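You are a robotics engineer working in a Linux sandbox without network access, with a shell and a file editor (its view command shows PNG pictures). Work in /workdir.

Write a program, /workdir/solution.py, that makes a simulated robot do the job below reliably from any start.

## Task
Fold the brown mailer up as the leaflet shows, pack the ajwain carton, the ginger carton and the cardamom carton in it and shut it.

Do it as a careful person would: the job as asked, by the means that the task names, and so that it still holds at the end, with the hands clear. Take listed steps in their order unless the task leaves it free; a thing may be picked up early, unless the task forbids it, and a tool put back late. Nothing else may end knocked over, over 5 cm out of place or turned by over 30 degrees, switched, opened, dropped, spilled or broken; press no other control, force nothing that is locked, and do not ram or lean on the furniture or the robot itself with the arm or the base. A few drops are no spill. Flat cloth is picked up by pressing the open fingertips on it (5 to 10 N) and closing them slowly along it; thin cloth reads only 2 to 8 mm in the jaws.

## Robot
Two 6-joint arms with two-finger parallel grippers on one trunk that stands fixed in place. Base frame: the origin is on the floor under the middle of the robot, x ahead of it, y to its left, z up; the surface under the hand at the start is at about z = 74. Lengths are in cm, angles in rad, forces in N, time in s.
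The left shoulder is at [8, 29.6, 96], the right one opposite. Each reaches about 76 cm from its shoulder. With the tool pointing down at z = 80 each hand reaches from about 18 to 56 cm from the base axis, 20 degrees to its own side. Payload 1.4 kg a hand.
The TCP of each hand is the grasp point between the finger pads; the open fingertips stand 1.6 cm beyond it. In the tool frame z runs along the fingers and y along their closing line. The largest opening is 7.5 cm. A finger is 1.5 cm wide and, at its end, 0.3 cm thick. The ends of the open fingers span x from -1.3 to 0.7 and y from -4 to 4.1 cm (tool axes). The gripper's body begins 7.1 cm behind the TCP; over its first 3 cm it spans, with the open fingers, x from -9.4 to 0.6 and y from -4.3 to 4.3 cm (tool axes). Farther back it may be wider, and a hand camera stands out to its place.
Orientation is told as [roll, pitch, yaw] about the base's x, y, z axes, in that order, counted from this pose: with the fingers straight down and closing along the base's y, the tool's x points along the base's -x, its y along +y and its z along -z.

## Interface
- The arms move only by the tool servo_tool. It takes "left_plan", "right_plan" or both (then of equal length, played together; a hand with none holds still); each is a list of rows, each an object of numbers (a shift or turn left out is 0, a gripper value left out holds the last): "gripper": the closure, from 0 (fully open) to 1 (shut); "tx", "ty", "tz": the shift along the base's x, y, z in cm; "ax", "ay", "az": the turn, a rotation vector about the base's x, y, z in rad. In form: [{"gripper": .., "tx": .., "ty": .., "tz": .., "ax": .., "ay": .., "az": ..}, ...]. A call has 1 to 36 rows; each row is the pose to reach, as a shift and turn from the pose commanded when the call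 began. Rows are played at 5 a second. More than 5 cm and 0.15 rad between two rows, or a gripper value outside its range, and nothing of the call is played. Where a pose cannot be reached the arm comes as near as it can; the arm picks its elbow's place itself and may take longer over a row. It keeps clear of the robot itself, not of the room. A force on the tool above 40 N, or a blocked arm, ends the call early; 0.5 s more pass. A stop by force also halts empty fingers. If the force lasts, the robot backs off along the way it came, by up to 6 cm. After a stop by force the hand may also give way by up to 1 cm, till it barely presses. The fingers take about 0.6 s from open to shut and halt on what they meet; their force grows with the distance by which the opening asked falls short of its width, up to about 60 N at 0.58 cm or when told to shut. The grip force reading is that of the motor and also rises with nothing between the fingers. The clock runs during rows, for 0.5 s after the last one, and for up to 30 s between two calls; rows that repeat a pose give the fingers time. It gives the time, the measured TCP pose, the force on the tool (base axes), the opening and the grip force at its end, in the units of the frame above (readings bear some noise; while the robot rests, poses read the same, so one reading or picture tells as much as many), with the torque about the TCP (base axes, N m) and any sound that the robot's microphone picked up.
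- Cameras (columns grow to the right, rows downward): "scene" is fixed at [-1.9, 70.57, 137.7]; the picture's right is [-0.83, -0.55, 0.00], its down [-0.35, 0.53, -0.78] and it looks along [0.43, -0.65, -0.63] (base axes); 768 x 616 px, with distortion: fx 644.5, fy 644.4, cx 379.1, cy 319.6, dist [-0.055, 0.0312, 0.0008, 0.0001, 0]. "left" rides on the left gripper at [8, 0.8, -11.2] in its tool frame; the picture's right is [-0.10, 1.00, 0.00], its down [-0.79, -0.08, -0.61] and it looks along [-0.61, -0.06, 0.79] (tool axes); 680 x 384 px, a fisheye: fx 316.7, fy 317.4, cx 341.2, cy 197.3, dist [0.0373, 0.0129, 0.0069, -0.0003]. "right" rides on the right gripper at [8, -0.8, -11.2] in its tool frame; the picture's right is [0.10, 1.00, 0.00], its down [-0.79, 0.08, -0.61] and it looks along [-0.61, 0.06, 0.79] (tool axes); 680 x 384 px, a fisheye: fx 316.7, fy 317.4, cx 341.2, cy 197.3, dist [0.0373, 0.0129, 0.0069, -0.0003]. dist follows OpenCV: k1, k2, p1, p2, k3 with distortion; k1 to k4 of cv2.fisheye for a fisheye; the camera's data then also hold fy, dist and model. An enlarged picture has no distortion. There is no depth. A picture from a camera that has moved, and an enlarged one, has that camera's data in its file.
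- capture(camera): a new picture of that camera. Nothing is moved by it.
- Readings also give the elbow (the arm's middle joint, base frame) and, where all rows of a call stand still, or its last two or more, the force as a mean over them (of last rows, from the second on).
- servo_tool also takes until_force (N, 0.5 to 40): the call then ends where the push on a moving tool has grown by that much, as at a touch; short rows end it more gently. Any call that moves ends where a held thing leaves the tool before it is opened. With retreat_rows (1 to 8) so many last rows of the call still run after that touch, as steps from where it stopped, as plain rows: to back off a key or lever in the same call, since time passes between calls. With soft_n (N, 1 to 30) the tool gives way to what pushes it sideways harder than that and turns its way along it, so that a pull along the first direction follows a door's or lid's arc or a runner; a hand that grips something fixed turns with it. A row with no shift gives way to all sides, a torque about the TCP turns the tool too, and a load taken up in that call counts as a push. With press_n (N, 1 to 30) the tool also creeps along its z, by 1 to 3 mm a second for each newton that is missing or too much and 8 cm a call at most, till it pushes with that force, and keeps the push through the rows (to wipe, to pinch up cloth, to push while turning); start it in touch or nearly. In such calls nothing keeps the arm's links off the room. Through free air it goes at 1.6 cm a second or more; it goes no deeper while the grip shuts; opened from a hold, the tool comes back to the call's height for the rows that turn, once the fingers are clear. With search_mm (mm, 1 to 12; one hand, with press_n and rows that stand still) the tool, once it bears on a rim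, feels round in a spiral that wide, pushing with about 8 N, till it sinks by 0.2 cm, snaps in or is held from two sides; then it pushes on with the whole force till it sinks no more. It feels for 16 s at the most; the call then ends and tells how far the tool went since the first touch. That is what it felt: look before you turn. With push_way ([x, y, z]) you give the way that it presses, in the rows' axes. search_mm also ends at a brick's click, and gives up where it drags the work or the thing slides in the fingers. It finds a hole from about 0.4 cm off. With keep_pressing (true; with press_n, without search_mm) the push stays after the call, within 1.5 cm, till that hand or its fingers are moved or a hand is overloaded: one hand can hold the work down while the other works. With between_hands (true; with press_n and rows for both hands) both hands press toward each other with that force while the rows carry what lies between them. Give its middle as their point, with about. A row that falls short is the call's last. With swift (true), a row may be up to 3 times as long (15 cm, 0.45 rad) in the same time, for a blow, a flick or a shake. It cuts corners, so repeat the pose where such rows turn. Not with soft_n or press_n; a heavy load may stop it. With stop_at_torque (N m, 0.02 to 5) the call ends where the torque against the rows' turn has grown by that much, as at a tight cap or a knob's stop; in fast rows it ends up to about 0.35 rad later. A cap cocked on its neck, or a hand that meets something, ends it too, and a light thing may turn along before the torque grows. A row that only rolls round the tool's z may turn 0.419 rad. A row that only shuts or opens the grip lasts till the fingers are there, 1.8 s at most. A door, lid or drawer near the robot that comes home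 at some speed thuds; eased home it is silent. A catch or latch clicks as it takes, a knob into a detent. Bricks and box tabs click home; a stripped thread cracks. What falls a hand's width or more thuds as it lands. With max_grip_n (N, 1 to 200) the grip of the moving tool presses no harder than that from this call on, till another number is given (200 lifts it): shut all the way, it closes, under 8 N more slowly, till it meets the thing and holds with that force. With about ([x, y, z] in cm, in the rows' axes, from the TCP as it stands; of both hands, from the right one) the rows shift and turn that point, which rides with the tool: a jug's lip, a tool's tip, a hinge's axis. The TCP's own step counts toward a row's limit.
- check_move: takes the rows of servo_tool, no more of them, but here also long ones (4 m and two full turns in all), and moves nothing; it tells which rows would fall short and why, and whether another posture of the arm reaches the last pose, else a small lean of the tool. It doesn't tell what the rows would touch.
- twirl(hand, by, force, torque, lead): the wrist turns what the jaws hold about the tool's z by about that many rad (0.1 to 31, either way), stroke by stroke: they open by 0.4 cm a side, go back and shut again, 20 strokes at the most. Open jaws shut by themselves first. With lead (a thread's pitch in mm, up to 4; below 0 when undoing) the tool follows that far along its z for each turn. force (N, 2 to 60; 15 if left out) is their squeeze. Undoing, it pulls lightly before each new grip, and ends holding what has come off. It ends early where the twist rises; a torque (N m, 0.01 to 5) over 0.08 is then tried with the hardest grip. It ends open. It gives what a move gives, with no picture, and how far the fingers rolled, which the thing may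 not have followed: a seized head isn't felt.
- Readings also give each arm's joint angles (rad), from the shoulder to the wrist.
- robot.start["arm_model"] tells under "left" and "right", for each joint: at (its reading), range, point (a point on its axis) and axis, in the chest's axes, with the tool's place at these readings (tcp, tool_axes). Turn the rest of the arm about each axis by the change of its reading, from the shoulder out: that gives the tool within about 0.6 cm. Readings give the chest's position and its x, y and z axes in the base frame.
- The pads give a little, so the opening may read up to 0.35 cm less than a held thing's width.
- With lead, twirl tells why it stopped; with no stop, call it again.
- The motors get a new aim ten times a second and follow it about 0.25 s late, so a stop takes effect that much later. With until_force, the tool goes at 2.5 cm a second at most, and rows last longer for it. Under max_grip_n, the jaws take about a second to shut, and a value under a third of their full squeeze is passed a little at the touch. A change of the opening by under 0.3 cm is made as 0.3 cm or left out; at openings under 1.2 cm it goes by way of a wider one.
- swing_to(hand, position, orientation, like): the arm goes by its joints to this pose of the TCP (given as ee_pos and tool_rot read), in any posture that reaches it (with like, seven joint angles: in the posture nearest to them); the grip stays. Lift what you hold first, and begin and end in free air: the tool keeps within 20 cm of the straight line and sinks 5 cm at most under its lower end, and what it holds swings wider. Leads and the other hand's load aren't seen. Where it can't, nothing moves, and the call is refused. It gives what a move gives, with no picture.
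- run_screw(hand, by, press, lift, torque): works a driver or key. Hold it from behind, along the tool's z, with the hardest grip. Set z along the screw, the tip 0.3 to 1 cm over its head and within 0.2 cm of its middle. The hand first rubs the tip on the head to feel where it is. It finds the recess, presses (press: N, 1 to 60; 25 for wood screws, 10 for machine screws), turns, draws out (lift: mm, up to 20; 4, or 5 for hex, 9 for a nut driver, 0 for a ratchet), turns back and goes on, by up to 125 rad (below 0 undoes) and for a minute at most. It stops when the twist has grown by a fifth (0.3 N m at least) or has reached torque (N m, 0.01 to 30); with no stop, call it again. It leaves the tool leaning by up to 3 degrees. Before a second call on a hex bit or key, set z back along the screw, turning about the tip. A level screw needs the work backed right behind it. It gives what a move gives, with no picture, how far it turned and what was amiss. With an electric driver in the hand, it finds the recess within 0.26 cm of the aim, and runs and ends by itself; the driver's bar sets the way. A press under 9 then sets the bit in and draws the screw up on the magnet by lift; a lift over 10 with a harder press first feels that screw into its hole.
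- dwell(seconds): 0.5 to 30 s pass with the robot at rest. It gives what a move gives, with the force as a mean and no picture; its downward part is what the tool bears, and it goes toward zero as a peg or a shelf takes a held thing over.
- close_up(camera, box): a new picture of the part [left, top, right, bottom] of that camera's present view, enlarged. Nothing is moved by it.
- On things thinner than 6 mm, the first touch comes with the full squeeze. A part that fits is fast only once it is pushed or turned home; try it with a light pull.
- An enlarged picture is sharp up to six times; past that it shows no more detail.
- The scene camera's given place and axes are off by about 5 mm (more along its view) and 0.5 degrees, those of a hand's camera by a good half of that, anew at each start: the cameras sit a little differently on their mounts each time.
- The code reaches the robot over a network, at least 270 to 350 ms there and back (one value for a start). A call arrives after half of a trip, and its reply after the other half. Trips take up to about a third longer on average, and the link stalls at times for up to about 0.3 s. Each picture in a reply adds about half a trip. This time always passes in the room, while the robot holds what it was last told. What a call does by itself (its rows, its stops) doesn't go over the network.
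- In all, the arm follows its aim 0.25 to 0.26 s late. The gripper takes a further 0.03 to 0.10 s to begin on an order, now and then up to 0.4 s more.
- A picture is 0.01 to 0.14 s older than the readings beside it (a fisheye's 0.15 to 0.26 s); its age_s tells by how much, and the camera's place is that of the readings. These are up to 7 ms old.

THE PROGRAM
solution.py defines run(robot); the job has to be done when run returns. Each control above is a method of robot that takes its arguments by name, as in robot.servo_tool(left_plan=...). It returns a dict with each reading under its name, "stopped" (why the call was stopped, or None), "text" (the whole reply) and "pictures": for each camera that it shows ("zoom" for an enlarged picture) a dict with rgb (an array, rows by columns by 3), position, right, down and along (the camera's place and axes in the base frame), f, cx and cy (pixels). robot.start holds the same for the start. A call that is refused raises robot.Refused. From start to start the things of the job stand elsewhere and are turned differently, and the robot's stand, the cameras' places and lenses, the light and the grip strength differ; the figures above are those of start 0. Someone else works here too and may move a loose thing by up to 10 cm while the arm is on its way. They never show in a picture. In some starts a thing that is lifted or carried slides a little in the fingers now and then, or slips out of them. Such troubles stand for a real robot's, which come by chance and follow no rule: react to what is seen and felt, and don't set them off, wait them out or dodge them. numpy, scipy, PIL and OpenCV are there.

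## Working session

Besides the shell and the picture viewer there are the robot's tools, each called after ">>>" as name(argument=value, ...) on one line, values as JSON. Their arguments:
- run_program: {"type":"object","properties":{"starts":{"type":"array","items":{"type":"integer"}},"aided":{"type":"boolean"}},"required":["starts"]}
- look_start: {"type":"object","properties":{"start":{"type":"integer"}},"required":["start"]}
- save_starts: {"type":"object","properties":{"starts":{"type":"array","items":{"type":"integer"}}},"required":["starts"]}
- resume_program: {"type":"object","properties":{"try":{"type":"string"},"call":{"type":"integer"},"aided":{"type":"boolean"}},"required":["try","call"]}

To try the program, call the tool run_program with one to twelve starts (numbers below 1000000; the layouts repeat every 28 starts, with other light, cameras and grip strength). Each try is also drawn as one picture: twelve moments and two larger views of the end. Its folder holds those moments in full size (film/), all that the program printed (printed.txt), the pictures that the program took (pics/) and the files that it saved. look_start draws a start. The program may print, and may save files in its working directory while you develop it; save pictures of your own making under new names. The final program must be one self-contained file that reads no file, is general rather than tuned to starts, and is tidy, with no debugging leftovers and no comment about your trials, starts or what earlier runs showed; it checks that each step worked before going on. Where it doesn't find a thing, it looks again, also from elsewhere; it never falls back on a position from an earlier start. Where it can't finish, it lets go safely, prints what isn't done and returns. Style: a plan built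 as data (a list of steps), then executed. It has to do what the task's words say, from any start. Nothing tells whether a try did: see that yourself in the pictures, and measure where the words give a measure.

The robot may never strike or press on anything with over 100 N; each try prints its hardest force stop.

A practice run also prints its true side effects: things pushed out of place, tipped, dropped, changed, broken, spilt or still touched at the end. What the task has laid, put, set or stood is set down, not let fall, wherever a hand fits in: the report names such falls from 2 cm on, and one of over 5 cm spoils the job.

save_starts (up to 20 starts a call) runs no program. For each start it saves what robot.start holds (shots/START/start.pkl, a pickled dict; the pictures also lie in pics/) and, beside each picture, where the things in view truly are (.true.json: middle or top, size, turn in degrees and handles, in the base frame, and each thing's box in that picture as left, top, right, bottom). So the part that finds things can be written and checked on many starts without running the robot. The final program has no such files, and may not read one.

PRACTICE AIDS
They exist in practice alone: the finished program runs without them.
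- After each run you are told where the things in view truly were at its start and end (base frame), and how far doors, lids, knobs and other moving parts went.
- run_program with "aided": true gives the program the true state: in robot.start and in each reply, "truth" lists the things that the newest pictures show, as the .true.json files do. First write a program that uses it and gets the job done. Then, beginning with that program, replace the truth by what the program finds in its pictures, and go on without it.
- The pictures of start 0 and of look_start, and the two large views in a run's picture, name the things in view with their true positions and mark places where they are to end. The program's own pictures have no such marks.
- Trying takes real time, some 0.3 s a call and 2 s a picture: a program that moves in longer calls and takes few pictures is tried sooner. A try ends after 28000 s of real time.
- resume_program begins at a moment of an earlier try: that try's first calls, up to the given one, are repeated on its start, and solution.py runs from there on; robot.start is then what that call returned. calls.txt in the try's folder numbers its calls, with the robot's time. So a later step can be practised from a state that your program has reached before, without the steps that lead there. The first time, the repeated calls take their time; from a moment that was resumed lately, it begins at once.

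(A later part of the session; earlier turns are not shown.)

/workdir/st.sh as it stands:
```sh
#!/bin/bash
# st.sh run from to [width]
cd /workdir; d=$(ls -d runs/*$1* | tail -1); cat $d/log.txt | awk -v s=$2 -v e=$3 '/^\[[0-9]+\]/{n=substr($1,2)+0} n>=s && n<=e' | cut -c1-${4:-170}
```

```bash
cd /workdir && sed -n 400,790p src/job.py
```

```text
    def lay_across(self):
        side = 1 if cosd(self.box['yaw']) < 0 else -1
        self.place(41, 7 * side, -90 - 70 * side)

    def hands(self):
        """The hand on the front wall's side, and the hand on the lid's."""
        return HANDS if cosd(self.box['yaw']) < 0 else HANDS[::-1]

    def by_front(self, hand, box, gap, height, lean=17):
        """The jaws astride the front wall, toward this hand's end of it."""
        u = SIDE[hand] * spin(box['yaw'])[:, 0]
        return Way(box.point('base', -4 * SIDE[hand], -5.7, height), tool(tand(lean) * u - UP, -u), gap)

    def clasp(self, hand, lean=35, height=5.3, via=()):
        """This hand takes the box by its front wall."""
        way = lambda gap, z: self.by_front(hand, self.box, gap, z, lean)
        self.go(hand, *via, self.eased(hand, way(5, 11)), way(5, height))
        if not self.squeeze(hand, way(0, height), 30, CARD): raise Trouble('the jaws missed the front wall')

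    def unclasp(self, hand):
        way = self.arm[hand].aim.but(gap=4.5)
        self.go(hand, way, hold=2, max_grip_n=200)
        self.go(hand, self.eased(hand, way.but(UP * 6)))

    def by_corner(self, hand): return self.side(hand).way((15, -7, 14), stance(hand, 20, 0, 85))

    def round_lid(self, hand):
        """The way of the hand on the lid's side to the base, past the raised lid."""
        F = crease(self.box, 'front')
        return [self.eased(hand, F.way(p, F.tool((0, 0, -1), (0, 1, 0)))) for p in ((-27, 17, 20), (-5, 17, 20), (-5.5, 4, 13))]

    def turn_to_face(self):
        """Takes the box by its front wall and turns it till that wall faces the robot."""
        hand, by = self.hands()[1], vec(*HOME) - [self.box[k] for k in ('x', 'y', 'yaw')]
        by[2] = wrap(by[2])
        stages = [self.box.changed(dict(zip(('x', 'y', 'yaw'), by * t))) for t in np.linspace(0, 1, 9)]
        self.park([OTHER[hand]])
        self.clasp(hand, LEAN, 5, self.round_lid(hand) * int(abs(by[2]) > 40))
        self.go(hand, *[self.by_front(hand, b, 0, 5) for b in stages], step=2, hold=1)
        self.box = stages[-1]
        self.unclasp(hand)
        self.go(hand, self.by_corner(hand))

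    def hold(self, hand, p, R, via=()):
        """Shut fingers press the base down at p."""
        way = Way(p + UP * 0.25, R, 0)
        way = self.eased(hand, way)
        self.go(hand, *[self.eased(hand, w) for w in (*via, way.but(UP * 10), way.but(UP * 2))])
        self.go(hand, way, way.but(f=-19 * UP), step=1.0)
        self.go(hand, way.but(f=-(19 + np.clip(30 - self.arm[hand].felt, -7, 3)) * UP))
        log('  holding', hand, round(self.arm[hand].felt))

    def unhold(self, hand, height=10):
        free = self.arm[hand].aim.but(f=(0, 0, 0))
        self.go(hand, free, *[self.eased(hand, free.but(UP * z)) for z in (1.5, height)])

    def prise(self, hand, F, length, along, angle=36):
        """Starts a flat flap: one finger presses at its crease, the other squeezes its edge, and the hand rolls it up."""
        slant = lambda a: F.tool((sind(a - 2.3), 0, -cosd(a - 2.3)), (0, 1, 0))

        def way(a, span, z=0, press=0, gap=GAPE):
            r, off = length - span, pad(slant(0), F.d(-1, 0, 0), span)
            return F.way((r * cosd(a), along, CARD / 2 + r * sind(a) + z), slant(a), gap, (0, 0, -press), off)
        span = GAPE - 1.3
        self.go(hand, way(0, span, 10), way(0, span, 1.5), hold=1)
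        self.go(hand, way(0, span), way(0, span, 0, 20), step=1.0)
        self.squeeze(hand, way(0, span, 0, 20, 5), 14, span + 0.2)
        span = self.arm[hand].width
        self.go(hand, *[way(a, span, 0, 20, 5) for a in np.linspace(0, angle, 9)], hold=10)
        trace(self, 'prised')
        self.go(hand, *[way(a, span, 0, 20, 5) for a in (angle - 10, angle - 18)])
        self.go(hand, way(angle - 18, span, 0, 20), hold=2, max_grip_n=200)
        self.go(hand, way(angle - 18, span), way(angle - 18, span, 1.5).but(F.d(0.8, 0, 0)), way(0, span, 10))

    def arc(self, F, along, knots, R, gap=0, behind=0.3):
        """Waypoints for a fingertip behind a panel. Each knot: the panel's angle, the radius, the push on its face,
        and the push toward its crease."""
        ways = []
        for one, two in zip(knots, knots[1:]):
            for a, r, face, inward in np.linspace(one, two, 2 + int(abs(two[0] - one[0]) / 8))[bool(ways):]:
                Q = turn(vec(0, -np.radians(a), 0))
                ways.append(F.way(Q @ vec(r, along, -behind), R(a), gap, Q @ vec(-inward, 0, face)))
        return ways

    def slip_under(self, hand, F, length, along, R):
        """Shut fingers slide along the table, under the raised edge of a flap."""
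        way = lambda r, z, f=(0, 0, 0): F.way((length + r, along, z), R, 0, f)
        self.go(hand, way(3, 9), way(1.6, 1.2))
        self.go(hand, way(1.3, 0.15, (0, 0, -2)), way(-1, 0.15, (-3, 0, -1)), step=0.7)
        trace(self, 'under')

    def start_front(self):
        hand, holder = self.hands()
        F = crease(self.box, 'front')
        self.hold(holder, F.p(-10.5, 3, 0), F.tool((tand(48), 0, -1), (0, 1, 0)))
        self.prise(hand, F, 7.25, 4)
        self.unhold(holder)

    def hold_behind(self, holder):
        """The hand on the front's side presses the base, leaning away from the back wall."""
        B = crease(self.box, 'back')
        self.hold(holder, B.p(-6.5, -2, 0), B.tool((tand(54), 0, -1), (0, 1, 0)))

    def start_tuck(self):
        holder, hand = self.hands()
        F = crease(self.box, 'tuck')
        self.go(hand, F.way((0, 3, 10), F.tool((0, 0, -1), (0, 1, 0)), GAPE))
        self.hold_behind(holder)
        self.prise(hand, F, 6.59, 2)
        self.unhold(holder)

    def overfold(self, hand, F, along, R, angle):
        """A fingertip behind a wall takes it on, far past upright, keeps it there till the crease has set, and lets it back."""
        arc = lambda *knots: self.arc(F, along, knots, lambda a: R)
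        far, push = (angle, 6.1, 11.5, 0), 11.5
        ways = arc((70, 6, 3.5, 0), (128, 6.1, 3.5, 0), far)
        self.go(hand, *ways, step=1.5)
        for _ in range(9):
            r, _, z = F.of(self.arm[hand].tip())
            short = angle - 3 - atand(z, r)
            log(f'  short {short:.1f} push {push:.0f} felt {self.arm[hand].felt:.0f}', ang(self, hand)[-12:])
            push = np.clip(push + np.clip(0.5 * short - 2 * (short < -0.5), -4, 2.5 * (self.arm[hand].felt < 33)), 5, 22)
            self.go(hand, ways[-1].but(f=unit(ways[-1].f) * push), hold=4)
        trace(self, 'held')
        self.go(hand, *arc((angle, 6.1, min(push, 11.5), 0), (128, 6.1, 3.5, 0), (100, 6, 0.5, 0), (60, 6, 0, 0)), step=1.5)
        self.go(hand, F.way((12, along + 1, 8), R))

    def raise_back(self):
        holder, hand = self.hands()
        F = crease(self.box, 'back')
        R = F.tool((-1, -0.5, -0.78), (0, 1, 0))
        arc = lambda *knots: self.arc(F, 2, knots, lambda a: R)
        self.go(hand, F.way((27, 2, 12), R, 0))
        self.hold_behind(holder)
        if self.box['back'] < 30:
            self.slip_under(hand, F, 24.85, 2, R)
            self.go(hand, *arc((1.5, 23.7, 0, 2), (12, 23.5, 0.7, 0), (40, 23.1, 1, 0), (115, 23.1, 1, 0), (50, 23.1, 0, 0)), step=3.5)
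        self.go(hand, *arc((45, 20, 0, 0), (45, 6, 0, 0), (70, 6, 3.5, 0)), step=2.5)
        self.overfold(hand, F, 2, R, 154)
        self.go(hand, F.way((24, 3, 14), R))
        self.unhold(holder, 4)
        self.go(holder, self.arm[holder].aim.but(F.d(-12, 0, 7)))
        self.box['lid'] = -14

    def raise_front(self):
        hand, holder = self.hands()
        F = crease(self.box, 'front')
        R = F.tool((-1, 0.2, -0.7), (0, 1, 0))
        self.go(hand, F.way((10, 3, 8), R, 0))
        self.hold(holder, F.p(-8.2, -3, 0), F.tool((0, 0, -1), (0, 1, 0)), self.round_lid(holder))
        if self.box['front'] < 30: self.slip_under(hand, F, 7.25, 3, R)
        self.go(hand, *self.arc(F, 3, [(6, 6.2, 1, 3), (25, 6.1, 4.5, 3), (50, 6, 3.5, 0), (70, 6, 3.5, 0)], lambda a: R), step=1.5)
        self.overfold(hand, F, 3, R, 150)
        self.unhold(holder)
        self.go(holder, *self.round_lid(holder)[::-1])

    def side(self, hand):
        """The box's axes as seen from this hand's side: outward, toward the lid, and up."""
        R = spin(self.box['yaw'])
        return Frame(self.box.origin, -SIDE[hand] * R[:, 0], R[:, 1], UP)

    def beside(self, hand, gap=0):
        S = self.side(hand)
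        return S.way((22, -4, 15), S.tool((-0.5, 0, -1), (0, -1, 0)), gap)

    def steady(self, hand):
        """This hand reaches in between the walls and holds the base down."""
        S = self.side(hand)
        R = S.tool((0, tand(LEAN), -1), (0, -1, 0))
        self.hold(hand, S.p(5.3, -0.7, CARD / 2), R, [S.way((13, -4, 13), R, 0)] * int(S.of(self.arm[hand].tip())[0] > 10))

    def unsteady(self, hand):
        self.unhold(hand, 11)
        S, aim = self.side(hand), self.arm[hand].aim
        self.go(hand, aim.but(S.d(15 - S.of(aim.p)[0], -4, 3)))

    def fold_ear(self, hand, wall):
        S, name = self.side(hand), f'{hand} {wall} ear'
        F = crease(self.box, name, UP)
        R = lambda a: S.tool((-1, 0, -1.15), (0, np.interp(a, (-55, -10), (-0.35, -0.1)), 1))
        arc = lambda *knots: [w.but(UP * (TABLE + 2.1 - w.p[2])) for w in self.arc(F, 5.65 + 2, knots, R, behind=0.55)]
        rest = min(self.box[name], 20)
        reach = arc((rest - 36, 4.6, 0, 0), (rest - 4, 4.3, 0, 0), (rest + 30, 4.3, 1.7, 0), (90, 4.4, 1.7, 0), (150, 4.3, 1.7, 0))
        self.steady(OTHER[hand])
        self.go(hand, self.beside(hand), S.way((21, 0, 8), R(0)), reach[0].but(S.d(7, 0, 1)), reach[0])
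        self.go(hand, *reach, step=1.5)
        trace(self, 'over')
        self.wait(4)
        self.go(hand, *arc((150, 4.3, 1.7, 0), (120, 4.4, 0, 0), (60, 4.6, 0, 0)), step=1.5)
        self.go(hand, S.way((19, 0, 5), R(0)), self.beside(hand))
        self.unsteady(OTHER[hand])

    def side_arc(self, hand, *knots):
        S, F = self.side(hand), crease(self.box, f'{hand} outer')
        return self.arc(F, -2.8, knots, lambda a: S.tool((-sind(55), tand(np.interp(a, (15, 70), (17, 40))), -cosd(55)), (0, -1, 0)))

    def start_side(self, hand):
        """The other hand tips the box up by its front; a finger gets under the side's flap, and bends it up a little."""
        S, holder, R = self.side(hand), OTHER[hand], self.side_arc(hand, (0, 0, 0, 0), (0, 0, 0, 0))[0].R
        under = lambda u, z: S.way((u, -2.8, z), R, 0)
        self.go(hand, under(26, 14), under(28, 9), under(27.5, 1))
        self.clasp(holder, LEAN, 5, [self.by_corner(holder)])
        self.go(holder, self.by_front(holder, self.box, 0, 7.3), hold=1)
        self.go(hand, under(27, 0.5), under(23.7, 0.5), step=0.8)
        self.go(holder, self.by_front(holder, self.box, 0, 5.1), step=1, hold=1)
        self.unclasp(holder)
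        self.steady(holder)
        self.go(hand, *self.side_arc(hand, (2, 13.9, 0, 0), (14, 13.8, 1, 0), (48, 13.6, 1, 0)), step=2.5, hold=10)
        trace(self, 'bent')
        self.go(hand, *self.side_arc(hand, (48, 13.6, 1, 0), (6, 13.8, 0, 0)), under(28, 2), under(28, 9), self.beside(hand), step=2.5)
        self.unsteady(holder)

    def fold_side(self, hand):
        if self.box[f'{OTHER[hand]} top'] < 85:
            self.true_up(hand)
            self.look({f'{hand} outer': self.box[f'{hand} outer'], 'back': 88})
        self.steady(OTHER[hand])
        if self.box[f'{hand} outer'] < 80: self.roll_side(hand)
        else: self.go(hand, self.beside(hand), self.on_wall(hand, 4).but(self.side(hand).d(0, -3, 8)), self.on_wall(hand, 4))
        self.go(OTHER[hand], self.arm[OTHER[hand]].aim.but(f=-9 * UP))
        locked = self.lock_side(hand)
        self.unsteady(OTHER[hand])
        if not locked: raise Trouble(f'the tabs of the {hand} side did not click')
        self.box = self.box.but({f'{hand} top': 90, f'{hand} inner': 90, 'front': 89, 'back': 89})

    def true_up(self, hand):
        """The open jaws go round the lid's wing, and the far finger draws the back wall upright."""
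        S = self.side(hand)
        R = S.tool((-1, -0.03, -0.7), (0, 0.1, 1))
        way = lambda u, v, z, push=0: S.way((u, v, z), R, GAPE, (0, -push, 0), pad(R, S.d(0, 1, 0), GAPE))
        behind = S.of(self.box.but(dict(lid=-14)).point('lid', 0, 19.5))[1] + 3
        self.steady(OTHER[hand])
        self.go(hand, self.beside(hand), way(18.5, behind, 15), way(9.8, behind, 9.8))
        self.go(hand, way(9.8, 6, 9.8, 1), step=0.8, hold=4)
        trace(self, 'nudged')
        self.go(hand, way(9.8, 9.8, 9.8), way(18.5, 10, 15), self.beside(hand))
        self.unsteady(OTHER[hand])

    def roll_side(self, hand):
        """A finger raises the side, and the jaws roll its inner wall over the ears."""
        S, F, outer = self.side(hand), crease(self.box, f'{hand} outer'), self.box[f'{hand} outer']
        R = lambda tilt: S.tool((-sind(tilt), tand(40), -cosd(tilt)), (0, -1, 0))
        knots = ((115, 5.9, 50, 1), (140, 5.7, 28, 6.5), (165, 5.5, 15, 7.5), (190, 5.5, 10, 7.2), (215, 5.5, 5, 5.6), (238, 5.6, 0, 4), (255, 5.7, 0, 2.6))
        if self.box[f'{hand} top'] < 25:
            ways = self.side_arc(hand, (0.45 * outer, 13.6, 0, 0), (outer + 6, 13.8, 1, 0), (100, 13.6, 1, 0))
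            self.go(hand, ways[0].but(S.d(4.5, 0, 11)), ways[0].but(S.d(4.5, 0, 0.5)))
            self.go(hand, ways[0], step=1.2)
        else:
            ways = self.arc(F, -2.8, ((outer - 25, 6, 0, 0), (outer + 10, 6, 2, 0), (90, 6, 2, 0)), lambda a: R(np.interp(a, (30, 90), (62, 24))), GAPE)
            ways, knots = [w.but(off=pad(w.R, S.d(1, 0, -1), GAPE)) for w in ways], knots[3:]
            self.go(hand, ways[0].but(S.d(4, 0, 1)))
        self.go(hand, *ways, step=2.5)
        trace(self, 'up')
        for angle, r, tilt, gap in knots:
            Q = turn(vec(0, -np.radians(angle), 0))
            p = vec(9.5, 2.8, 7.9) + Q @ vec(r, 0, -0.5)
            self.go(hand, S.way(p, R(tilt), gap, Q @ vec(0, 0, 2.4 * (angle < 200)), pad(R(tilt), S.d(-1, 0, 0), gap)), step=1.5)
            if norm(self.arm[hand].push()) > 11: raise Trouble(f'the {hand} inner wall has caught')
        trace(self, 'rolled')

    def on_wall(self, hand, gap, press=0):
        """The jaws astride a side wall, their roots over its top or pressing on it."""
        S = self.side(hand)
        return S.way((9.4, -2.3, 7.7 if press else 8.7), S.tool((0, tand(40), -1), (0, -1, 0)), gap, (0, 0, -press), (0.5, 0, -5.9))

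    def lock_side(self, hand):
        """The jaws squeeze the inner wall home, and the root of a finger presses its tabs into their slots."""
        S, arm, clicks = self.side(hand), self.arm[hand], self.bot.clicks
        foot = lambda *a: self.on_wall(hand, *a)
        self.go(hand, foot(2.6))
        for _ in range(8):
            self.go(hand, foot(0), hold=7)
            home = arm.width < 1.1
            self.go(hand, foot(arm.width + 0.5), hold=3)
            if home: break
        for gap, f in ((1.35, 16), (0, 20), (1.35, 20), (0, 24), (1.35, 24)):
            self.go(hand, foot(gap, f), hold=6)
            log(f'  pressed {f} ' + ang(self, hand), *(f'{a.felt:.0f}' for a in self.arm.values()))
            if self.bot.clicks > clicks: break
        self.go(hand, foot(1.4, 22), hold=3)
        log(f'  home ' + ang(self, hand))
        self.go(hand, foot(1.4), foot(4), hold=2)
        self.go(hand, foot(4).but(S.d(0, -3, 8)), foot(4).but(S.d(12, -5, 11)))
        return self.bot.clicks > clicks

    def fold_wing(self, hand):
        """One finger takes the wing round, the other gets behind the lid, and the jaws crease it."""
        S, F, holder = self.side(hand), crease(self.box, f'{hand} wing', UP), OTHER[hand]

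        def way(out, n, gap=GAPE, ahead=0):
            R = F.tool((-1, -tand(35), -tand(ahead)), (0, 1, 0))
            return F.way((out, 19.0, n), R, gap, off=pad(R, F.d(0, 0, 1), gap)).but(UP * 0.5)
        self.go(hand, self.beside(hand), way(11, 6, 0))
        self.clasp(holder, via=[self.by_corner(holder)])
        self.go(hand, way(9, -2.5, 0, 10), way(4.7, -2.5, 0, 10))
        self.go(hand, *[way(*w) for w in ((4.5, 2, 0, 5), (3.6, 4.8, 4), (2, 5.8), (0, 5.6), (-2, 4.7), (-3.5, 3.8))], step=0.8)
        self.go(hand, way(-4.2, 3.0, 4.5), way(-4.5, 2.1, 2.3), step=0.7, hold=2)
        trace(self, f'creased {self.arm[hand].width}')
        self.wait(10)
        self.go(hand, way(-4.2, 3.0, 4.5), way(-2.5, 4.6), way(1, 5.5), way(6, 6.5), step=1.5)
        self.go(hand, way(11, 6, 0), self.beside(hand))
        self.unclasp(holder)
        self.go(holder, self.by_corner(holder))

    def fold_tuck(self, hand):
        """The jaws take the tuck flap from the side and turn it on its crease."""
        S, holder, first = self.side(hand), OTHER[hand], self.box['tuck']

        def way(angle, gap, u=6.0, push=0):
            lid = np.interp(angle, (60, 95), (self.box['lid'], min(self.box['lid'], -21)))
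            F, Q = crease(self.box.but(dict(lid=lid)), 'tuck', S.d(1, 0, 0)), turn(vec(0, -np.radians(angle), 0))
            return F.way(Q @ (4.2, u, 0), F.tool(Q @ (-0.6, -1, 0), Q @ (1, 0, 0)), gap, Q @ (0, 0, push))
        aside = S.way((20, -2, 19), S.tool((-0.5, 0, -1), (0, -1, 0)), 5)
        self.clasp(holder, via=[self.by_corner(holder)])
        self.go(hand, aside, way(first, 5, 13).but(UP))
        self.go(hand, way(first, 5).but(UP), step=2)
        if not self.squeeze(hand, way(first, 0).but(UP), 15, CARD): raise Trouble('the jaws missed the tuck flap')
        self.go(hand, *[way(a, 0, push=2) for a in np.linspace(first, 104, 14)], hold=10)
        trace(self, 'folded')
        self.go(hand, *[way(a, 0) for a in np.linspace(104, 60, 7)])
        self.go(hand, way(60, 3), hold=2, max_grip_n=200)
        self.go(hand, way(60, 3, 14), step=2)
        self.go(hand, aside)
        self.unclasp(holder)
        self.go(holder, self.by_corner(holder))

    def pin(self, hand, lean=0.15):
        """This hand presses on the top of its side wall, clear of the lid's way."""
        S = self.side(hand)
        way = lambda u, z, f=0: S.way((u, -3.6, z), S.tool((-1, lean, -1.1), (0, -1, 0)), 0, (0, 0, -f))
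        self.go(hand, way(18, 14), way(9.4, 8.8), hold=1)
        self.settle(hand, way(9.4, 8.8))
        self.go(hand, way(9.4, 7.9), way(9.4, 7.9, 19), step=1, hold=1)
        trace(self, 'pinned')
        if self.arm[hand].tip()[2] < TABLE + 6.5: raise Trouble('the finger missed the top of the side wall')

    def unpin(self, hand):
        self.unhold(hand, 3)
        self.go(hand, self.arm[hand].aim.but(self.side(hand).d(9, -2, 4)))

    def snug(self, hand):
        """A fingertip draws the carton at this hand's end away from the wall, to let the lid's wing in."""
        way = lambda u, z, f=(0, 0, 0): self.within(-u * SIDE[hand], z, 0).but(f=self.side(hand).d(*f))
        self.pin(OTHER[hand], 0.4)
        self.go(hand, *self.doorway(hand, 0), way(5.4, 9), way(5.4, 3.5), hold=1)
        self.settle(hand, way(5.4, 3.5), rounds=1)
        pull = (-2.5, 0, -5)
        self.go(hand, way(5.4, 2.2), way(5.4, 2.2, (0, 0, -5)), way(5.4, 2.2, pull), way(3.7, 2.2, pull), step=0.7, hold=2)
        self.settle(hand, way(3.7, 2.2, pull), 0.35, 2)
        trace(self, 'drawn')
        self.go(hand, way(3.7, 2.2, (0, 0, -3)), way(3.7, 2.2), way(3.7, 4), step=1.5)
        self.leave_box(hand)
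        trace(self)
        self.unpin(OTHER[hand])
        trace(self)

    def close_lid(self, hand):
        """One finger bends the tuck flap down, the other comes behind the lid, and they lead the flap in."""
        S, holder, lid, tuck = self.side(hand), OTHER[hand], self.box['lid'], self.box['tuck']
        pitched = lambda pitch: S.tool((-0.85, tand(pitch), -1), (1, 0, 0))

        def on_tuck(lid, tuck, r, gap, push=0.0, off=0.0):
            p, R = self.box.but(dict(lid=lid, tuck=tuck)).point('tuck', 0, 23.91 + r, -off), pitched(0)
            return Way(p, R, gap, push * S.d(0, sind(lid), -cosd(lid)), pad(R, S.d(0, -1, 0), gap, 0.7))

        def on_lid(lid, gap, pitch, push=2.0):
            p, R = self.box.but(dict(lid=lid)).point('lid', 0, 20.1, 0), pitched(pitch)
            return Way(p, R, gap, -push * S.d(0, cosd(lid), sind(lid)), pad(R, S.d(0, 1, 0), gap, 0.7))
        self.pin(holder)
        above = self.eased(hand, on_tuck(lid, tuck, 5.6, 0, 0, 1.5).but(UP))
        self.go(hand, S.way((16, 4, 25), S.tool((-0.9, 0.1, -1), (1, -0.5, 0)), 0), above)
        self.settle(hand, above)
        for knot in ((lid, tuck, 5.6, 0), (0, 62, 5.4, GAPE, 1), (8, 85, 5.2, GAPE, 2.5), (12, 105, 5, 6.5, 3.5), (18, 120, 4.7, 5, 3)):
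            self.go(hand, on_tuck(*knot), step=1, hold=1)
            trace(self)
        for knot in ((30, 4.2, 10), (45, 4.2, 25), (58, 4.2, 38), (68, 4.5, 30), (70, GAPE, 8), (90, GAPE, 5), (90, GAPE, 5, 8)):
            self.go(hand, on_lid(*knot), step=1, hold=1)
            trace(self)
        self.wait(8)
        self.go(hand, on_lid(90, GAPE, 5, 0), on_lid(90, GAPE, 5, 0).but(UP * 8))
        self.go(hand, self.post(hand))
        self.unpin(holder)
```

```bash
cd /workdir && cat src/model.py src/vision.py
```

```text
# ---- The mailer: panels in the flat blank (u along the box, v toward the lid, cm) ----
TABLE, CARD = 74.0, 0.3
def both(half): return half + [(-u, v) for u, v in half[::-1]]
def blank():
    """name: (parent, a point of the crease, the way from the crease into the panel, outline)"""
    P = {'base': (None, None, None, both([(9.84, -5.65), (9.84, 5.65)])),
         'front': ('base', (0, -5.65), (0, -1), both([(0, -11.9), (.7, -12.2), (1, -12.9), (9.49, -12.9), (9.49, -5.65)])),
         'back': ('base', (0, 5.65), (0, 1), both([(9.49, 5.65), (9.49, 12.96)])),
         'lid': ('back', (0, 12.96), (0, 1), both([(8.72, 12.96), (8.72, 23.91)])),
         'tuck': ('lid', (0, 23.91), (0, 1), both([(8.4, 23.91), (8.4, 28.5), (8.1, 29.5), (7.4, 30.2), (6.4, 30.5)]))}
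    ear = [(9.49, 5.95), (14.45, 5.95), (14.8, 6.3), (14.8, 11.15), (12.3, 12.55), (9.49, 12.75)]
    for s, side in ((-1, 'left'), (1, 'right')):
        for name, parent, at, outline in (
                ('front ear', 'front', 9.49, [(u, -v) for u, v in ear]),
                ('back ear', 'back', 9.49, ear),
                ('outer', 'base', 9.84, [(9.84, -5.75), (17.14, -5.75), (17.14, 5.75), (9.84, 5.75)]),
                ('top', side + ' outer', 17.14, [(17.14, -5.3), (17.82, -5.3), (17.82, 5.3), (17.14, 5.3)]),
                ('inner', side + ' top', 17.82, [(17.82, -5.3), (24.85, -5.1), (24.85, 5.1), (17.82, 5.3)]),
                ('wing', 'lid', 8.72, [(8.72, 13.15), (10.5, 13.5), (12.2, 14.4), (13.8, 15.85), (15.2, 17.85), (15.2, 20.9), (8.72, 23.2)])):
            P[side + ' ' + name] = (parent, (s * at, 0), (s, 0), [(s * u, v) for u, v in outline])
    return P
PANELS = blank()

def fold(angles):
    """Each panel's turn and shift from the flat blank, for crease angles in degrees."""
    T = {}
    for name, (parent, at, way, _) in PANELS.items():
        if parent is None:
            T[name] = np.eye(3), np.zeros(3)
            continue
        Q, c = turn(vec(way[1], -way[0], 0) * np.radians(angles.get(name, 0))), vec(*at, CARD / 2)
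        R, t = T[parent]
        T[name] = R @ Q, t + R @ (c - Q @ c)
    return T

def inside(poly, pts):
    poly = np.asarray(poly); a, b = poly[:, None], np.roll(poly, -1, 0)[:, None]
    x, y = pts[:, 0], pts[:, 1]
    cut = (a[..., 1] > y) != (b[..., 1] > y)
    at = a[..., 0] + (y - a[..., 1]) * (b[..., 0] - a[..., 0]) / (b[..., 1] - a[..., 1] + 1e-12)
    return (cut & (x < at)).sum(0) % 2 == 1

def rim(poly, gap):
    """Points along an outline, and the outward normals there."""
    poly = np.asarray(poly, float); nxt = np.roll(poly, -1, 0)
    way = np.sign(np.sum(poly[:, 0] * nxt[:, 1] - poly[:, 1] * nxt[:, 0]))
    P, N = [], []
    for a, b in zip(poly, nxt):
        if norm(b - a) < 1e-6: continue
        n, d = max(1, round(norm(b - a) / gap)), unit(b - a)
        P += [a + (b - a) * (i + .5) / n for i in range(n)]; N += [(way * d[1], -way * d[0])] * n
    return np.array(P), np.array(N)


NAMES = list(PANELS)


class RIM:
    """Points along the outlines of all panels."""
    parts = [rim(outline, 0.7) for *_, outline in PANELS.values()]
    panel = np.concatenate([[i] * len(p) for i, (p, _) in enumerate(parts)])
    point, normal = (np.pad(np.vstack(a), ((0, 0), (0, 1))) for a in zip(*parts))


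class Box(dict):
    """The mailer's state: x, y and yaw of its base, and each crease's angle."""
    def __init__(self, x=0, y=0, yaw=0):
        super().__init__(dict.fromkeys(NAMES[1:], 0.0), x=x, y=y, yaw=yaw)

    def changed(self, by):
        box = copy.copy(self)
        for k, d in by.items(): box[k] += d
        return box

    def but(self, values): return self.changed({k: v - self[k] for k, v in values.items()})

    @property
    def origin(self): return vec(self['x'], self['y'], TABLE)

    def panels(self):
        R = spin(self['yaw'])
        turns, shifts = map(np.array, zip(*fold(self).values()))
        return R @ turns, shifts @ R.T + self.origin

    def point(self, name, u, v, w=CARD / 2):
        R, t = (a[NAMES.index(name)] for a in self.panels())
        return R @ vec(u, v, w) + t

    def depth(self, eye, P, but=None):
        """How far each ray from the eye through P goes till it meets a panel."""
        rays = (P - eye) / norm(P - eye, axis=1)[:, None]
        out = np.full(len(P), np.inf)
        for i, (R, t) in enumerate(zip(*self.panels())):
            e, d = (eye - t) @ R, rays @ R
            far = (CARD / 2 - e[2]) / (d[:, 2] + 1e-12)
            hit = (far > 0) & inside(PANELS[NAMES[i]][3], e[:2] + d[:, :2] * far[:, None])
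            out = np.where(hit & (but != i), np.minimum(out, far), out)
        return out


# ---- Seeing ----
class View:
    """A picture with its camera's pose: `at` is its place, the rows of `axes` are right, down and along."""
    def __init__(self, picture, arm=None):
        self.lens = {k: picture.get(k) for k in ('f', 'fy', 'cx', 'cy', 'dist', 'model')}
        self.rgb = np.asarray(picture['rgb'])
        self.kinds = is_card(self.rgb), is_table(self.rgb)
        self.at, self.axes = vec(*picture['position']), np.array([picture[k] for k in ('right', 'down', 'along')], float)
        if arm:
            p, R = arm.reading
            self.hand, self.q, self.seat = arm.name, arm.q, ((self.at - p) @ R, self.axes @ R)
            self.at, self.axes = self.placed(arm.pose(), arm.mount)

    def placed(self, pose, mount):
        p, R = pose
        return p + R @ (self.seat[0] + mount[:3]), self.seat[1] @ (R @ turn(mount[3:])).T

    def moved(self, x):
        v = copy.copy(self)
        v.at, v.axes = self.at + x[:3], self.axes @ turn(x[3:]).T
        return v

    def pixel(self, P):
        x, y, z = np.moveaxis((P - self.at) @ self.axes.T, -1, 0)
        c = self.lens
        if c['model'] == 'fisheye':
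            r = np.hypot(x, y) + 1e-9
            t = np.arctan2(r, z)
            g = t * np.polyval([*c['dist'][3::-1], 1], t * t) / r
        else:
            z = np.maximum(z, 0.8 * np.hypot(x, y) + 1e-9)
            g = np.polyval([c['dist'][1], c['dist'][0], 1], (x * x + y * y) / z ** 2) / z
        return np.stack([x * g * c['f'] + c['cx'], y * g * (c['fy'] or c['f']) + c['cy']], -1)

    def colour(self, pixels):
        xy = np.atleast_3d(pixels).astype('f4') if pixels.ndim == 3 else pixels[None].astype('f4')
        out = cv2.remap(self.rgb, xy[..., 0], xy[..., 1], cv2.INTER_LINEAR).astype('f4')
        return out.reshape(pixels.shape[:-1] + (3,))


def chroma(rgb):
    """Red over blue, and green over the two, in logarithms."""
    r, g, b = np.moveaxis(np.log(rgb + 4.0), -1, 0)
    return r - b, g - (r + b) / 2


def is_card(rgb):
    warm, green = chroma(rgb)
    return (warm > 0.27) & (warm < 1.0) & (green > -0.02) & (green < 0.2)


def is_table(rgb):
    warm, green = chroma(rgb)
    return (warm < -0.12) & (warm > -0.75) & (np.abs(green) < 0.12)


CELL = 0.5
GRID = np.stack(np.meshgrid(np.arange(0, 105, CELL), np.arange(-72, 72, CELL), [TABLE], indexing='ij'), -1)[:, :, 0]


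def spot_blank(views):
    """The best match of the flat blank's shape with the table as seen from above: a Box, and its score."""
    seen = 0
    for v in views:
        rgb = v.colour(v.pixel(GRID))
        seen = seen + (is_card(rgb) * 1.0 - is_table(rgb)).astype('f4')
    seen, best, half = np.clip(seen, -1, 1), (-np.inf, None), 72
    for yaw in range(0, 360, 4):
        shape = np.zeros((2 * half + 1,) * 2, 'u1')
        for *_, outline in PANELS.values():
            cv2.fillPoly(shape, [np.rint((np.array(outline) @ spin(yaw)[:2, :2].T)[:, ::-1] / CELL + half).astype('i4')], 1)
        kernel = 2.0 * shape - cv2.dilate(shape, np.ones((15, 15)))
        score = cv2.filter2D(seen, -1, kernel.astype('f4'), borderType=cv2.BORDER_CONSTANT)[:140] / np.abs(kernel).sum()
        i = np.unravel_index(score.argmax(), score.shape)
        if score[i] > best[0]: best = score[i], Box(*GRID[i][:2], wrap(yaw))
    return best[::-1]


class Outline:
    """The edges of the mailer that a view shows: points on its panels, and their normals in the picture."""
    def __init__(self, view, box):
        T = box.panels()
        R, t = T[0][RIM.panel], T[1][RIM.panel]
        to_world = lambda local: np.einsum('nij,nj->ni', R, local) + t
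        eye = np.einsum('nji,nj->ni', R, view.at - t) - RIM.point
        local = RIM.point + np.outer(((eye * RIM.normal).sum(1) > 0) != (eye[:, 2] > 0), UP * CARD)
        P = to_world(local)
        at = view.pixel(P)
        along = view.pixel(to_world(local + np.cross(UP, RIM.normal) * 0.1)) - at
        normal = along[:, ::-1] * (1, -1) / (norm(along, axis=1)[:, None] + 1e-9)
        middle = RIM.point + UP * CARD / 2 - RIM.normal * 0.15
        sign = np.sign(((at - view.pixel(to_world(middle))) * normal).sum(1))[:, None]
        out = np.cross(P - view.at, np.einsum('nij,nj->ni', R, np.cross(UP, RIM.normal)))
        out *= (np.sign((out * (P - to_world(middle))).sum(1)) / (norm(out, axis=1) + 1e-9))[:, None]
        gap = box.depth(view.at, P + out * 0.5) - norm(P - view.at, axis=1)
        shown = box.depth(view.at, P, RIM.panel) > norm(P - view.at, axis=1) - 0.1
        keep = shown & (gap > 2.0) & (at > 4).all(1) & (at < vec(*view.rgb.shape[1::-1]) - 5).all(1)
        self.view, self.panel, self.local = view, RIM.panel[keep], local[keep]
        self.at, self.normal, self.free = at[keep], (normal * sign)[keep], np.isinf(gap[keep])

    def search(self, reach):
        """Looks along each normal for the step from card to table."""
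        if not len(self.at):
            self.found, self.target = np.zeros(0, bool), self.at
            return
        t = np.arange(-reach - 3, reach + 3.01, 0.5)
        rgb = self.view.colour(self.at[:, None] + self.normal[:, None] * t[:, None])
        warm, t = rgb[..., 0] - rgb[..., 2], t[6:-6]
        step = np.maximum(warm[:, 5:-7] - warm[:, 7:-5], 0) * is_card(rgb[:, :-12]) * is_table(rgb[:, 12:])
        liked = step * np.exp(-(t / reach) ** 2) * self.free[:, None]
        step = step * (np.abs(t - t[liked.argmax(1), None]) <= 1.5) + 1e-9
        self.found = liked.max(1) > 2
        self.target = self.at + self.normal * ((step @ t) / step.sum(1))[:, None]

    def misses(self, T, shift):
        i = self.found
        P = np.einsum('nij,nj->ni', T[0][self.panel[i]], self.local[i]) + T[1][self.panel[i]]
        return ((self.view_0.moved(shift).pixel(P) - self.target[i]) * self.normal[i]).sum(1)


def fit(views, box, loose, play=(0.15, 0.005), reaches=(12, 8, 5, 3)):
    """Fits the box's values named in loose, {name: how far it may be off}, to the edges in the views.
    Each camera may give by play (cm, rad). Returns the box, the cameras' shifts, the edges and the solution."""
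    names, n = list(loose), len(loose)
    scale = np.r_[list(loose.values()), np.tile(np.repeat(play, 3), len(views))]
    x = np.zeros(len(scale))
    split = lambda x: (box.changed(dict(zip(names, x[:n] * scale[:n]))), (x * scale)[n:].reshape(-1, 6))
    for reach in reaches:
        now, shifts = split(x)
        edges = [Outline(v.moved(s), now) for v, s in zip(views, shifts)]
        for e, v in zip(edges, views):
            e.view_0 = v
            e.search(reach)

        def misses(x):
            now, shifts = split(x)
            T = now.panels()
            m = np.concatenate([e.misses(T, s) for e, s in zip(edges, shifts)])
            soft = 0.3 + reach / 6
            return np.r_[np.sign(m) * np.sqrt(np.log1p((m / soft) ** 2)), x]
        solution = least_squares(misses, x, max_nfev=8, diff_step=None)
        x = solution.x
    return *split(x), edges, solution


def silhouette(view, box):
    """The mailer's shape in the picture."""
    T = box.panels()
    P = np.einsum('nij,nj->ni', T[0][RIM.panel], RIM.point + RIM.normal * 0.05 + UP * CARD / 2) + T[1][RIM.panel]
    pixels, shape = np.rint(view.pixel(P) * 8).astype('i4'), np.zeros(view.rgb.shape[:2], 'u1')
    for i in range(len(NAMES)): cv2.fillPoly(shape, [pixels[RIM.panel == i]], 1, shift=3)
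    return shape.view(bool)


def likeness(views, box):
    """The pixels of card, and the pixels of table, that the box would cover."""
    shapes = [silhouette(v, box) for v in views]
    return vec(*(sum(np.count_nonzero(s & v.kinds[k]) for v, s in zip(views, shapes)) for k in (0, 1)))


def likeliest(views, boxes):
    return max(boxes, key=lambda box: likeness(views, box) @ (1, -1))


def locate(views, box):
    """The box's pose: near the given one, or else wherever within 12 cm its shape suits best."""
    refine = lambda guess: fit(views, guess, dict(x=2, y=2, yaw=5), reaches=(20, 12, 6))[0]
    box = refine(box)
    card, table = likeness(views, box)
    if table < 0.03 * card: return box
    far = box
    for step, count, swing in ((4, 3, (0,)), (2, 1, (-30, -20, -10, 0, 10, 20, 30)), (1, 1, (-5, 0, 5))):
        shifts = step * np.arange(-count, count + 1)
        far = likeliest(views, [far.changed(dict(x=x, y=y, yaw=a)) for x in shifts for y in shifts for a in swing])
    return likeliest(views, [box, refine(far)])


def bends(box, name, sweep):
    """The ways that a crease might stand: anyhow, or near its angle. A side may be straight, curled, or stand in the box."""
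    if not sweep: return [{name: box[name] + d} for d in (-16, -12, -8, -4, -2, 2, 4, 8, 12, 16)]
    if not name.endswith('outer'): return [{name: a} for a in range(-75 * name.endswith(('ear', 'lid', 'wing')), 125, 5)]
    shapes = [(a, 2, 2) for a in range(0, 70, 5)] + [(a, 45, 66) for a in range(20, 75, 5)] + [(90, 70, 110)]
    return [{name.replace('outer', part): a for part, a in zip(('outer', 'top', 'inner'), shape)} for shape in shapes]


def assess(views, box, changed):
    """The box as the views show it. The creases named may stand anyhow; those bent before may have given a little."""
    fixed = [name for hand in HANDS if box[f'{hand} outer'] > 80 for name in NAMES
             if name.startswith(hand) and 'wing' not in name or name in ('front', 'back') and box[f'{hand} top'] > 85]
    free = [name for name in NAMES[1:] if name in changed or box[name] and name not in fixed and not name.endswith(('top', 'inner', 'lid', 'tuck'))]
    box, guess = locate(views, box), box
    for first in (True, False):
        for name in free:
            options = [box] + [box.but(bend) for bend in bends(box, name, first and name in changed)]
            box = max(options, key=lambda b: likeness(views, b) @ (1, -1) - 4 * abs(b[name] - guess[name]) - 100 * (b != box))
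        box = fit(views, box, {**dict.fromkeys(free, 3), 'x': 1, 'y': 1, 'yaw': 2}, reaches=(8, 5, 3))[0]
    return box


# ---- The cartons: length, width, height, the way their colour lies in chroma, and from where on it is not the table's or card's ----
CARTONS = {'ajwain': (8.5, 5.0, 1.7, (1, 0), 1.05), 'ginger': (8.0, 4.8, 1.7, (-1, 0), 0.1), 'cardamom': (7.5, 4.5, 1.6, (0, 2.5), 0.25)}
LABEL = 0.87, 0.44           # share of a carton's top that its pale label takes


def find_carton(view, name, z=TABLE):
    """The x, y and yaw of a carton whose bottom is at height z, or None."""
    length, width, height, hue, least = CARTONS[name]
    colour = lambda P: view.colour(view.pixel(P + UP * (z + height - TABLE)))
    table = np.median(chroma(view.rgb[view.kinds[1]]), 1) if view.kinds[1].sum() > 500 else vec(-0.4, 0.03)
    rgb = colour(GRID)
    tint = np.stack(chroma(rgb), -1)
    score = np.clip((tint - table) @ hue - least, 0, 0.3) * (tint[..., 1] > -0.04) * (rgb.max(2) > 25)
    density = cv2.blur(score, (11, 11))
    a, b = length * LABEL[0] / 2, width * LABEL[1] / 2
    points, normals = rim([(a, b), (-a, b), (-a, -b), (a, -b)], 0.4)
    ends = normals[:, 0] != 0
    ring = lambda at, yaw, out: at + np.exp(1j * np.radians(yaw)) * ((points + out * normals) @ (1, 1j))
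    patch = np.stack(np.meshgrid(*[np.arange(-9, 9.01, 0.1)] * 2, [0.0]), -1)[:, :, 0]
    for _ in range(4):
        i = np.unravel_index(density.argmax(), density.shape)
        if density[i] < 0.01: break
        density[norm(GRID - GRID[i], axis=2) < 6] = 0
        near = cv2.GaussianBlur(colour(GRID[i] + patch), (0, 0), 0.7)
        pale = np.log(near.min(2) + 8)
        pick = lambda image, w: cv2.remap(image, *[(10 * np.atleast_2d(c) + 90).astype('f4') for c in (w.real, w.imag)], cv2.INTER_LINEAR)
        steps = lambda at, yaw: pick(pale, ring(at, yaw, -0.17)) - pick(pale, ring(at, yaw, 0.17))
        at, yaw = 0j, 0.0
        for span, count, swing, turns in ((3.3, 23, 90, 37), (0.4, 9, 6, 9), (0.1, 9, 1.5, 9)):
            x, y, t = (g.reshape(-1, 1) for g in np.meshgrid(*[np.linspace(-span, span, count)] * 2, np.linspace(-swing, swing, turns)))
            best = np.tanh(steps(at + x + 1j * y, yaw + t) / (0.1 if span > 1 else 0.5)).sum(1).argmax()
            at, yaw = at + x[best, 0] + 1j * y[best, 0], yaw + t[best, 0]
        sharp = steps(at, yaw)[0] > 0.03
        border, label = (np.median(chroma(pick(near, ring(at, yaw, out)[~ends])[0]), 1) for out in (0.8, -0.25))
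        hues = {other: (border - label) @ size[3] for other, size in CARTONS.items()}
        if sharp.mean() > 0.85 and sharp[ends].mean() > 0.6 and hues[name] > 0.15 and hues[name] == max(hues.values()):
            return vec(GRID[i][0] + at.real, GRID[i][1] + at.imag, wrap(yaw, 180))
```

```bash
cd /workdir && ./st.sh 095_start5 18 24 170; echo; ./st.sh 096_start21 18 24 170; grep -h STOP runs/09[3-6]*/log.txt | cut -c1-200 | sort | uniq -c | sort -rn | head -8
```

```text
[18] pack the ajwain carton call 403 t=888
   TEXT every row is in reach
  saw ajwain [38.2 46.  -0.4] err -0.4,0.3,-0
   TEXT every row is in reach
  squeezed 4.93 |l -46.1,-3.5,0.6 P-1,0,-1
  in jaws [ 0.7  0.1 -0.4] 4.9
  in jaws [0.7 0.1 0.4] 4.9
  put ajw(2.1,0.3,1.2,0 tilt1) |l 1.9,-0.6,1.0 P-1,-0,1
  shoved M1.2,0.2 y0 ajw(5.4,0.7,1.1,6) |l 3.8,-0.5,1.1 P-0,0,-1
  look20 41.2,-1.2,-90 leak0.1 err 0.2,-0.2,0.2 Lid:-22/-15 lbe:80/90 rbe:84/90
  end M-0.2,-0.2 y-0 ajw(5.4,0.8,1.1,6)
[19] pack the ginger carton call 432 t=936
   TEXT every row is in reach
  saw ginger [51.9 45.9  0. ] err -0.4,0.4,0
   TEXT every row is in reach
  squeezed 4.81 |l -47.2,9.7,0.4 P-0,-0,-0
  in jaws [1.1 0.1 0.4] 4.72
  in jaws [1.1 0.  0.4] 4.72
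  put gin(-1.7,0.7,1.2,0) |l -2.0,-0.7,0.7 e0.2,-0.4,-0.3 P-1,-0,1
  shoved M-0.7,-0.1 y-0 ajw(5.5,0.7,1.1,5) gin(-4.8,1.0,1.1,-6) |l -2.9,-0.5,0.9 e1.0,0.1,0 P-2,-0,1
  look21 41.2,-0.6,-90 leak3.9 err 0.1,-0.1,-0.1 Lid:-25/-15 lbe:80/90 rbe:84/90
  end M-0.1,-0.1 y0
[20] pack the cardamom carton call 461 t=984
   TEXT every row is in reach
  saw cardamom [ 37.5 -45.9  -0.4] err -0.4,-0.4,-0
   TEXT every row is in reach
  squeezed 4.41 |r 45.4,-4.4,0.4 P-1,0,2
  in jaws [ 0.7 -0.   0.4] 4.41
  in jaws [0.8 0.  0. ] 4.41
  put ajw(5.5,0.8,1.1,5) gin(-5.2,1.0,1.1,-4) car(-0.1,0.9,1.5,1 tilt6) |r 0.0,-0.6,1.0 e0.4,-0.7,-0.3 P0,0,-0
  look22 41.3,-0.6,-90 leak2.6 err 0.1,0,-0.1 Lid:-21/-16 lbe:80/90 rbe:84/90
  end M0,-0.1 y0 ajw(5.4,0.7,1.1,5) gin(-5.5,1.0,1.1,-5) car(-0.1,0.9,1.1,0)
[21] draw the left carton off its wall call 486 t=1025
  pinned M0,-0.1 y-1 Lid=-18 ajw(5.4,0.8,1.1,6) gin(-5.5,0.9,1.2,-4) car(-0.1,0.9,1.1,1) |r 9.4,-4.1,7.9 e0,-0.5,0 P-1,0,-21
  drawn gin(-4.8,0.9,1.1,-2) car(0,0.9,1.1,0) |l -3.5,-0.6,2.3 P2,-0,-5
  look23 41.3,-0.5,-90 leak2.8 err 0.1,0.0,0.8 lbe:80/90 rbe:84/90
  end M0.0,-0.1 y-1
[22] draw the right carton off its wall call 500 t=1057
  pinned lt=94 li=86 ajw(5.4,0.8,1.2,6) |l -9.0,-3.5,7.8 e0.4,0.1,-0.1 P-2,-1,-19
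  drawn ajw(5.2,0.8,1.1,6) |r 5.1,-1.1,2.3 e1.4,-0.5,0.1 P-4,1,-7
  look24 38.8,0.2,-88 leak2.9 err 0.1,-0.1,-0.2 Lid:-13/-18 Tk:-16/12 lbe:80/90 lt:90/83 li:90/96 rbe:84/90
  end M-0.1,-0.1 y0 lt=83 li=96 ajw(5.5,1.0,1.1,3) gin(-4.5,1.3,1.1,2) car(0.4,1.5,1.1,0)
[23] fold the left lid wing call 512 t=1086
  squeezed 0.25 M-0.1,-0.3 y-1 Lid=-15 ajw(5.5,1.0,1.2,3) gin(-4.5,1.2,1.2,3) |l -19.3,1.2,14.8 e0.4,-0.2,-0.5 P-4,-3,3 |r 4.3,-6.2,4.7 e0.3,-0.5,-0.6 P2,-1,7
  creased 2.16 M0.2,-0.4 y-2 F=90 lw=159 ajw(5.5,1.1,1.1,3) gin(-4.4,1.2,1.1,3) car(0.4,1.6,1.1,1) |l -4.2,5.1,13.7 e0.0,-0.1,-0.6 P-2,-2,1
  look25 38.5,-0.2,-90 leak3.5 err 0.2,-0.2,-0.5 Tk:-16/12 lbe:80/90 lt:90/83 li:90/96 lw:91/95 rbe:84/90
  end M-0.2,-0.2 y0 Lid=-13 lw=95 gin(-4.5,1.3,1.1,2) car(0.3,1.6,1.1,0)
[24] fold the right lid wing call 528 t=1135
  squeezed 0.25 M-0.2,-0.1 y-1 ajw(5.5,1.1,1.2,4) gin(-4.5,1.2,1.2,3) car(0.3,1.5,1.1,1) |l -3.8,-5.7,5.1 P0,1,-0 |r 20.0,0.5,14.3 e0.2,-0.7,-0.8 P-3,0,-1
  creased 2.29 M-0.3,-0.2 y-1 rw=154 car(0.4,1.5,1.1,1) |l -3.9,-5.9,5.1 P1,1,-1 |r 4.9,4.5,13.2 e0.7,-0.5,-1.1 P-2,-1,-1
  look26 38.4,0.0,-90 leak2.9 err 0.0,0,0.6 Tk:-28/12 lbe:80/90 lt:90/83 li:90/96 lw:90/95 rbe:84/90
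  end M0,0 y-1 rw=92 ajw(5.5,1.1,1.1,4) gin(-4.5,1.2,1.1,3) car(0.3,1.5,1.1,1)

[18] pack the ajwain carton call 403 t=862
   TEXT every row is in reach
  saw ajwain [38.7 45.9  0.8] err -0.5,-0.2,1
   TEXT every row is in reach
  squeezed 4.91 |l -46.2,-2.0,0.3 P0,-0,1
  in jaws [ 1.1 -0.1  0.4] 4.91
  in jaws [ 1.1 -0.  -0.8] 4.91
  put ajw(1.8,0.5,1.2,-1 tilt1) |l 1.9,-0.8,0.6 e-0.3,-0.2,-0.4 P0,-0,0
  shoved M1.6,0.3 y1 ajw(4.5,0.9,1.1,5) |l 3.8,-0.6,1.0 P1,-0,-1
  look18 40.3,-2.0,-88 leak1.9 err 0,-0.1,0.8 Lid:-14/-10 lbe:81/90 rbe:81/90
  end M-0.1,0.0 y-1
[19] pack the ginger carton call 433 t=911
   TEXT every row is in reach
  saw ginger [53.1 46.   0. ] err -0.2,0,0
   TEXT every row is in reach
  squeezed 4.7 |l -47.7,13.3,0.4 P0,-0,0
  in jaws [ 1.4 -0.   0. ] 4.7
  in jaws [1.4 0.1 1.5] 4.7
  put ajw(4.5,0.9,1.2,5) gin(-2.7,0.3,1.2,0 tilt1) |l -2.5,-0.8,0.5 e-0.5,-0.2,-0.3 P0,-0,0
  look19 40.5,-1.9,-88 leak5.7 err 0,-0.1,0.8 Lid:-14/-10 lbe:81/90 rbe:81/90
  end ajw(4.5,0.8,1.1,5) gin(-2.6,0.2,1.1,0)
[20] make room for the third carton call 457 t=950
  shoved M0.0,0.3 y0 ajw(6.3,0.8,1.1,2) gin(-6.3,0.6,1.1,-5) |r 0,-0.5,0.9 P-0,-0,-0
  look20 40.7,-2.1,-88 leak4.4 err -0.1,-0.1,0.1 Lid:-14/-10 lbe:81/90 rbe:81/90
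  end M-0.1,0.1 y-0
[21] pack the cardamom carton call 468 t=973
   TEXT every row is in reach
  saw cardamom None
   TEXT every row is in reach
  saw cardamom [ 30.7 -41.4  58.9] err -0.1,-0.2,-0
   TEXT every row is in reach
  squeezed 4.42 |r 39.8,-11.9,0.4 P-0,0,-0
  in jaws None 4.42
  in jaws [ 1.3 -0.1  2.2] 4.42
  put car(0.2,0.7,1.1,0) |r 0.1,-0.8,0.8 P-0,1,-2
  look21 40.7,-2.1,-88 leak4.6 err -0.1,-0.1,0.0 lbe:81/90 rbe:81/90
  end ajw(6.3,0.9,1.1,2) gin(-6.3,0.7,1.1,-5)
[22] draw the left carton off its wall call 492 t=1010
  pinned gin(-6.3,0.7,1.2,-5) |r 9.4,-3.6,8.0 P-0,0,-20
  drawn gin(-6.2,0.6,1.2,-5) |l -3.6,-1.3,0.9 e0.7,-1.0,-1.7 P0,-0,1
   gin(-6.5,0.8,1.2,-1) |l -22.2,-4.5,10.9 P0,0,-0
   gin(-6.5,0.8,1.1,-1) |r 18.4,-5.7,14.9 P-0,0,0
  look22 40.8,-2.1,-88 leak4.5 err -0.1,-0.1,0.1 lbe:81/90 rbe:81/90
  end
[23] draw the right carton off its wall call 506 t=1042
  pinned ajw(6.3,0.9,1.2,2) |l -9.8,-3.5,7.5 e-0.4,0.1,-0.4 P1,-0,-20
  drawn ajw(5.8,0.8,1.1,0) |r 3.9,-0.6,2.4 P-3,0,-7
   ajw(5.8,0.8,1.2,0) |r 22.0,-4.5,11.0 P0,-0,0
   ajw(5.8,0.8,1.1,0) |l -18.5,-5.4,14.8 P0,0,-0
  look23 40.7,-2.1,-88 leak4.7 err -0.1,-0.1,0.1 lbe:81/90 rbe:81/90
  end
[24] fold the left lid wing call 518 t=1072
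  squeezed 0.27 |l -19.9,1.5,15.0 e-0.2,-0.1,-0.4 P1,1,-0 |r 4.0,-5.8,5.2 P0,0,0
TROUBLE the left hand cannot reach [45.  3. 89.]
  fail M0.4,0.3 y-2 F=90 lw=126 ajw(5.8,0.8,1.2,0) gin(-6.5,0.8,1.2,-1) |l -5.8,3.6,14.3 e-0.5,-0.1,-0.5 P3,1,0
  look24 40.7,-2.5,-89 leak6.0 err -0.2,-0.1,-0.1 Lid:-14/-9 lbe:81/90 lw:17/69 rbe:81/90
  squeezed 0.27 M-0.1,0 y0 Lid=-9 lw=69 ajw(5.8,0.9,1.1,0) gin(-6.5,0.9,1.1,-1) car(0.2,0.8,1.1,0) |l -19.9,1.4,14.9 e-0.2,-0.1,-0.4 P1,1,-0
TROUBLE the left hand cannot reach [46.  2. 88.]
  fail M-0.1,0.1 y-1 Lid=-10 lw=135 ajw(5.8,0.9,1.1,1) gin(-6.5,0.8,1.1,0) car(0.2,0.7,1.1,1) |l -5.7,3.6,14.6 e-0.5,-0.1,-0.1 P3,2,-1
  look25 40.6,-2.5,-89 leak5.6 err -0.2,-0.1,-0.1 Lid:-14/-9 lbe:81/90 lw:17/76 rbe:81/90
  squeezed 0.27 M-0.1,0.2 y-1 Lid=-9 lw=76 |l -19.9,1.4,14.9 e-0.2,-0.1,-0.4 P1,1,-0 |r 4.0,-5.6,5.3 P-0,0,-0
TROUBLE the left hand cannot reach [46.  2. 88.]
  fail lw=137 car(0.3,0.7,1.1,1) |l -5.6,3.7,14.7 e-0.4,0.0,-0.1 P2,1,-1
      1 STOP stopped in row 6 (right hand): the force on the tool passed its limit at 40 N (the readings are from after the stop); the commanded pose is now the me
      1 STOP stopped in row 4 (right hand): the force on the tool passed its limit at 40 N (the readings are from after the stop); the commanded pose is now the me
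      1 STOP stopped in row 16 (right hand): the force on the tool passed its limit at 57 N (the readings are from after the stop); the commanded pose is now the m
```

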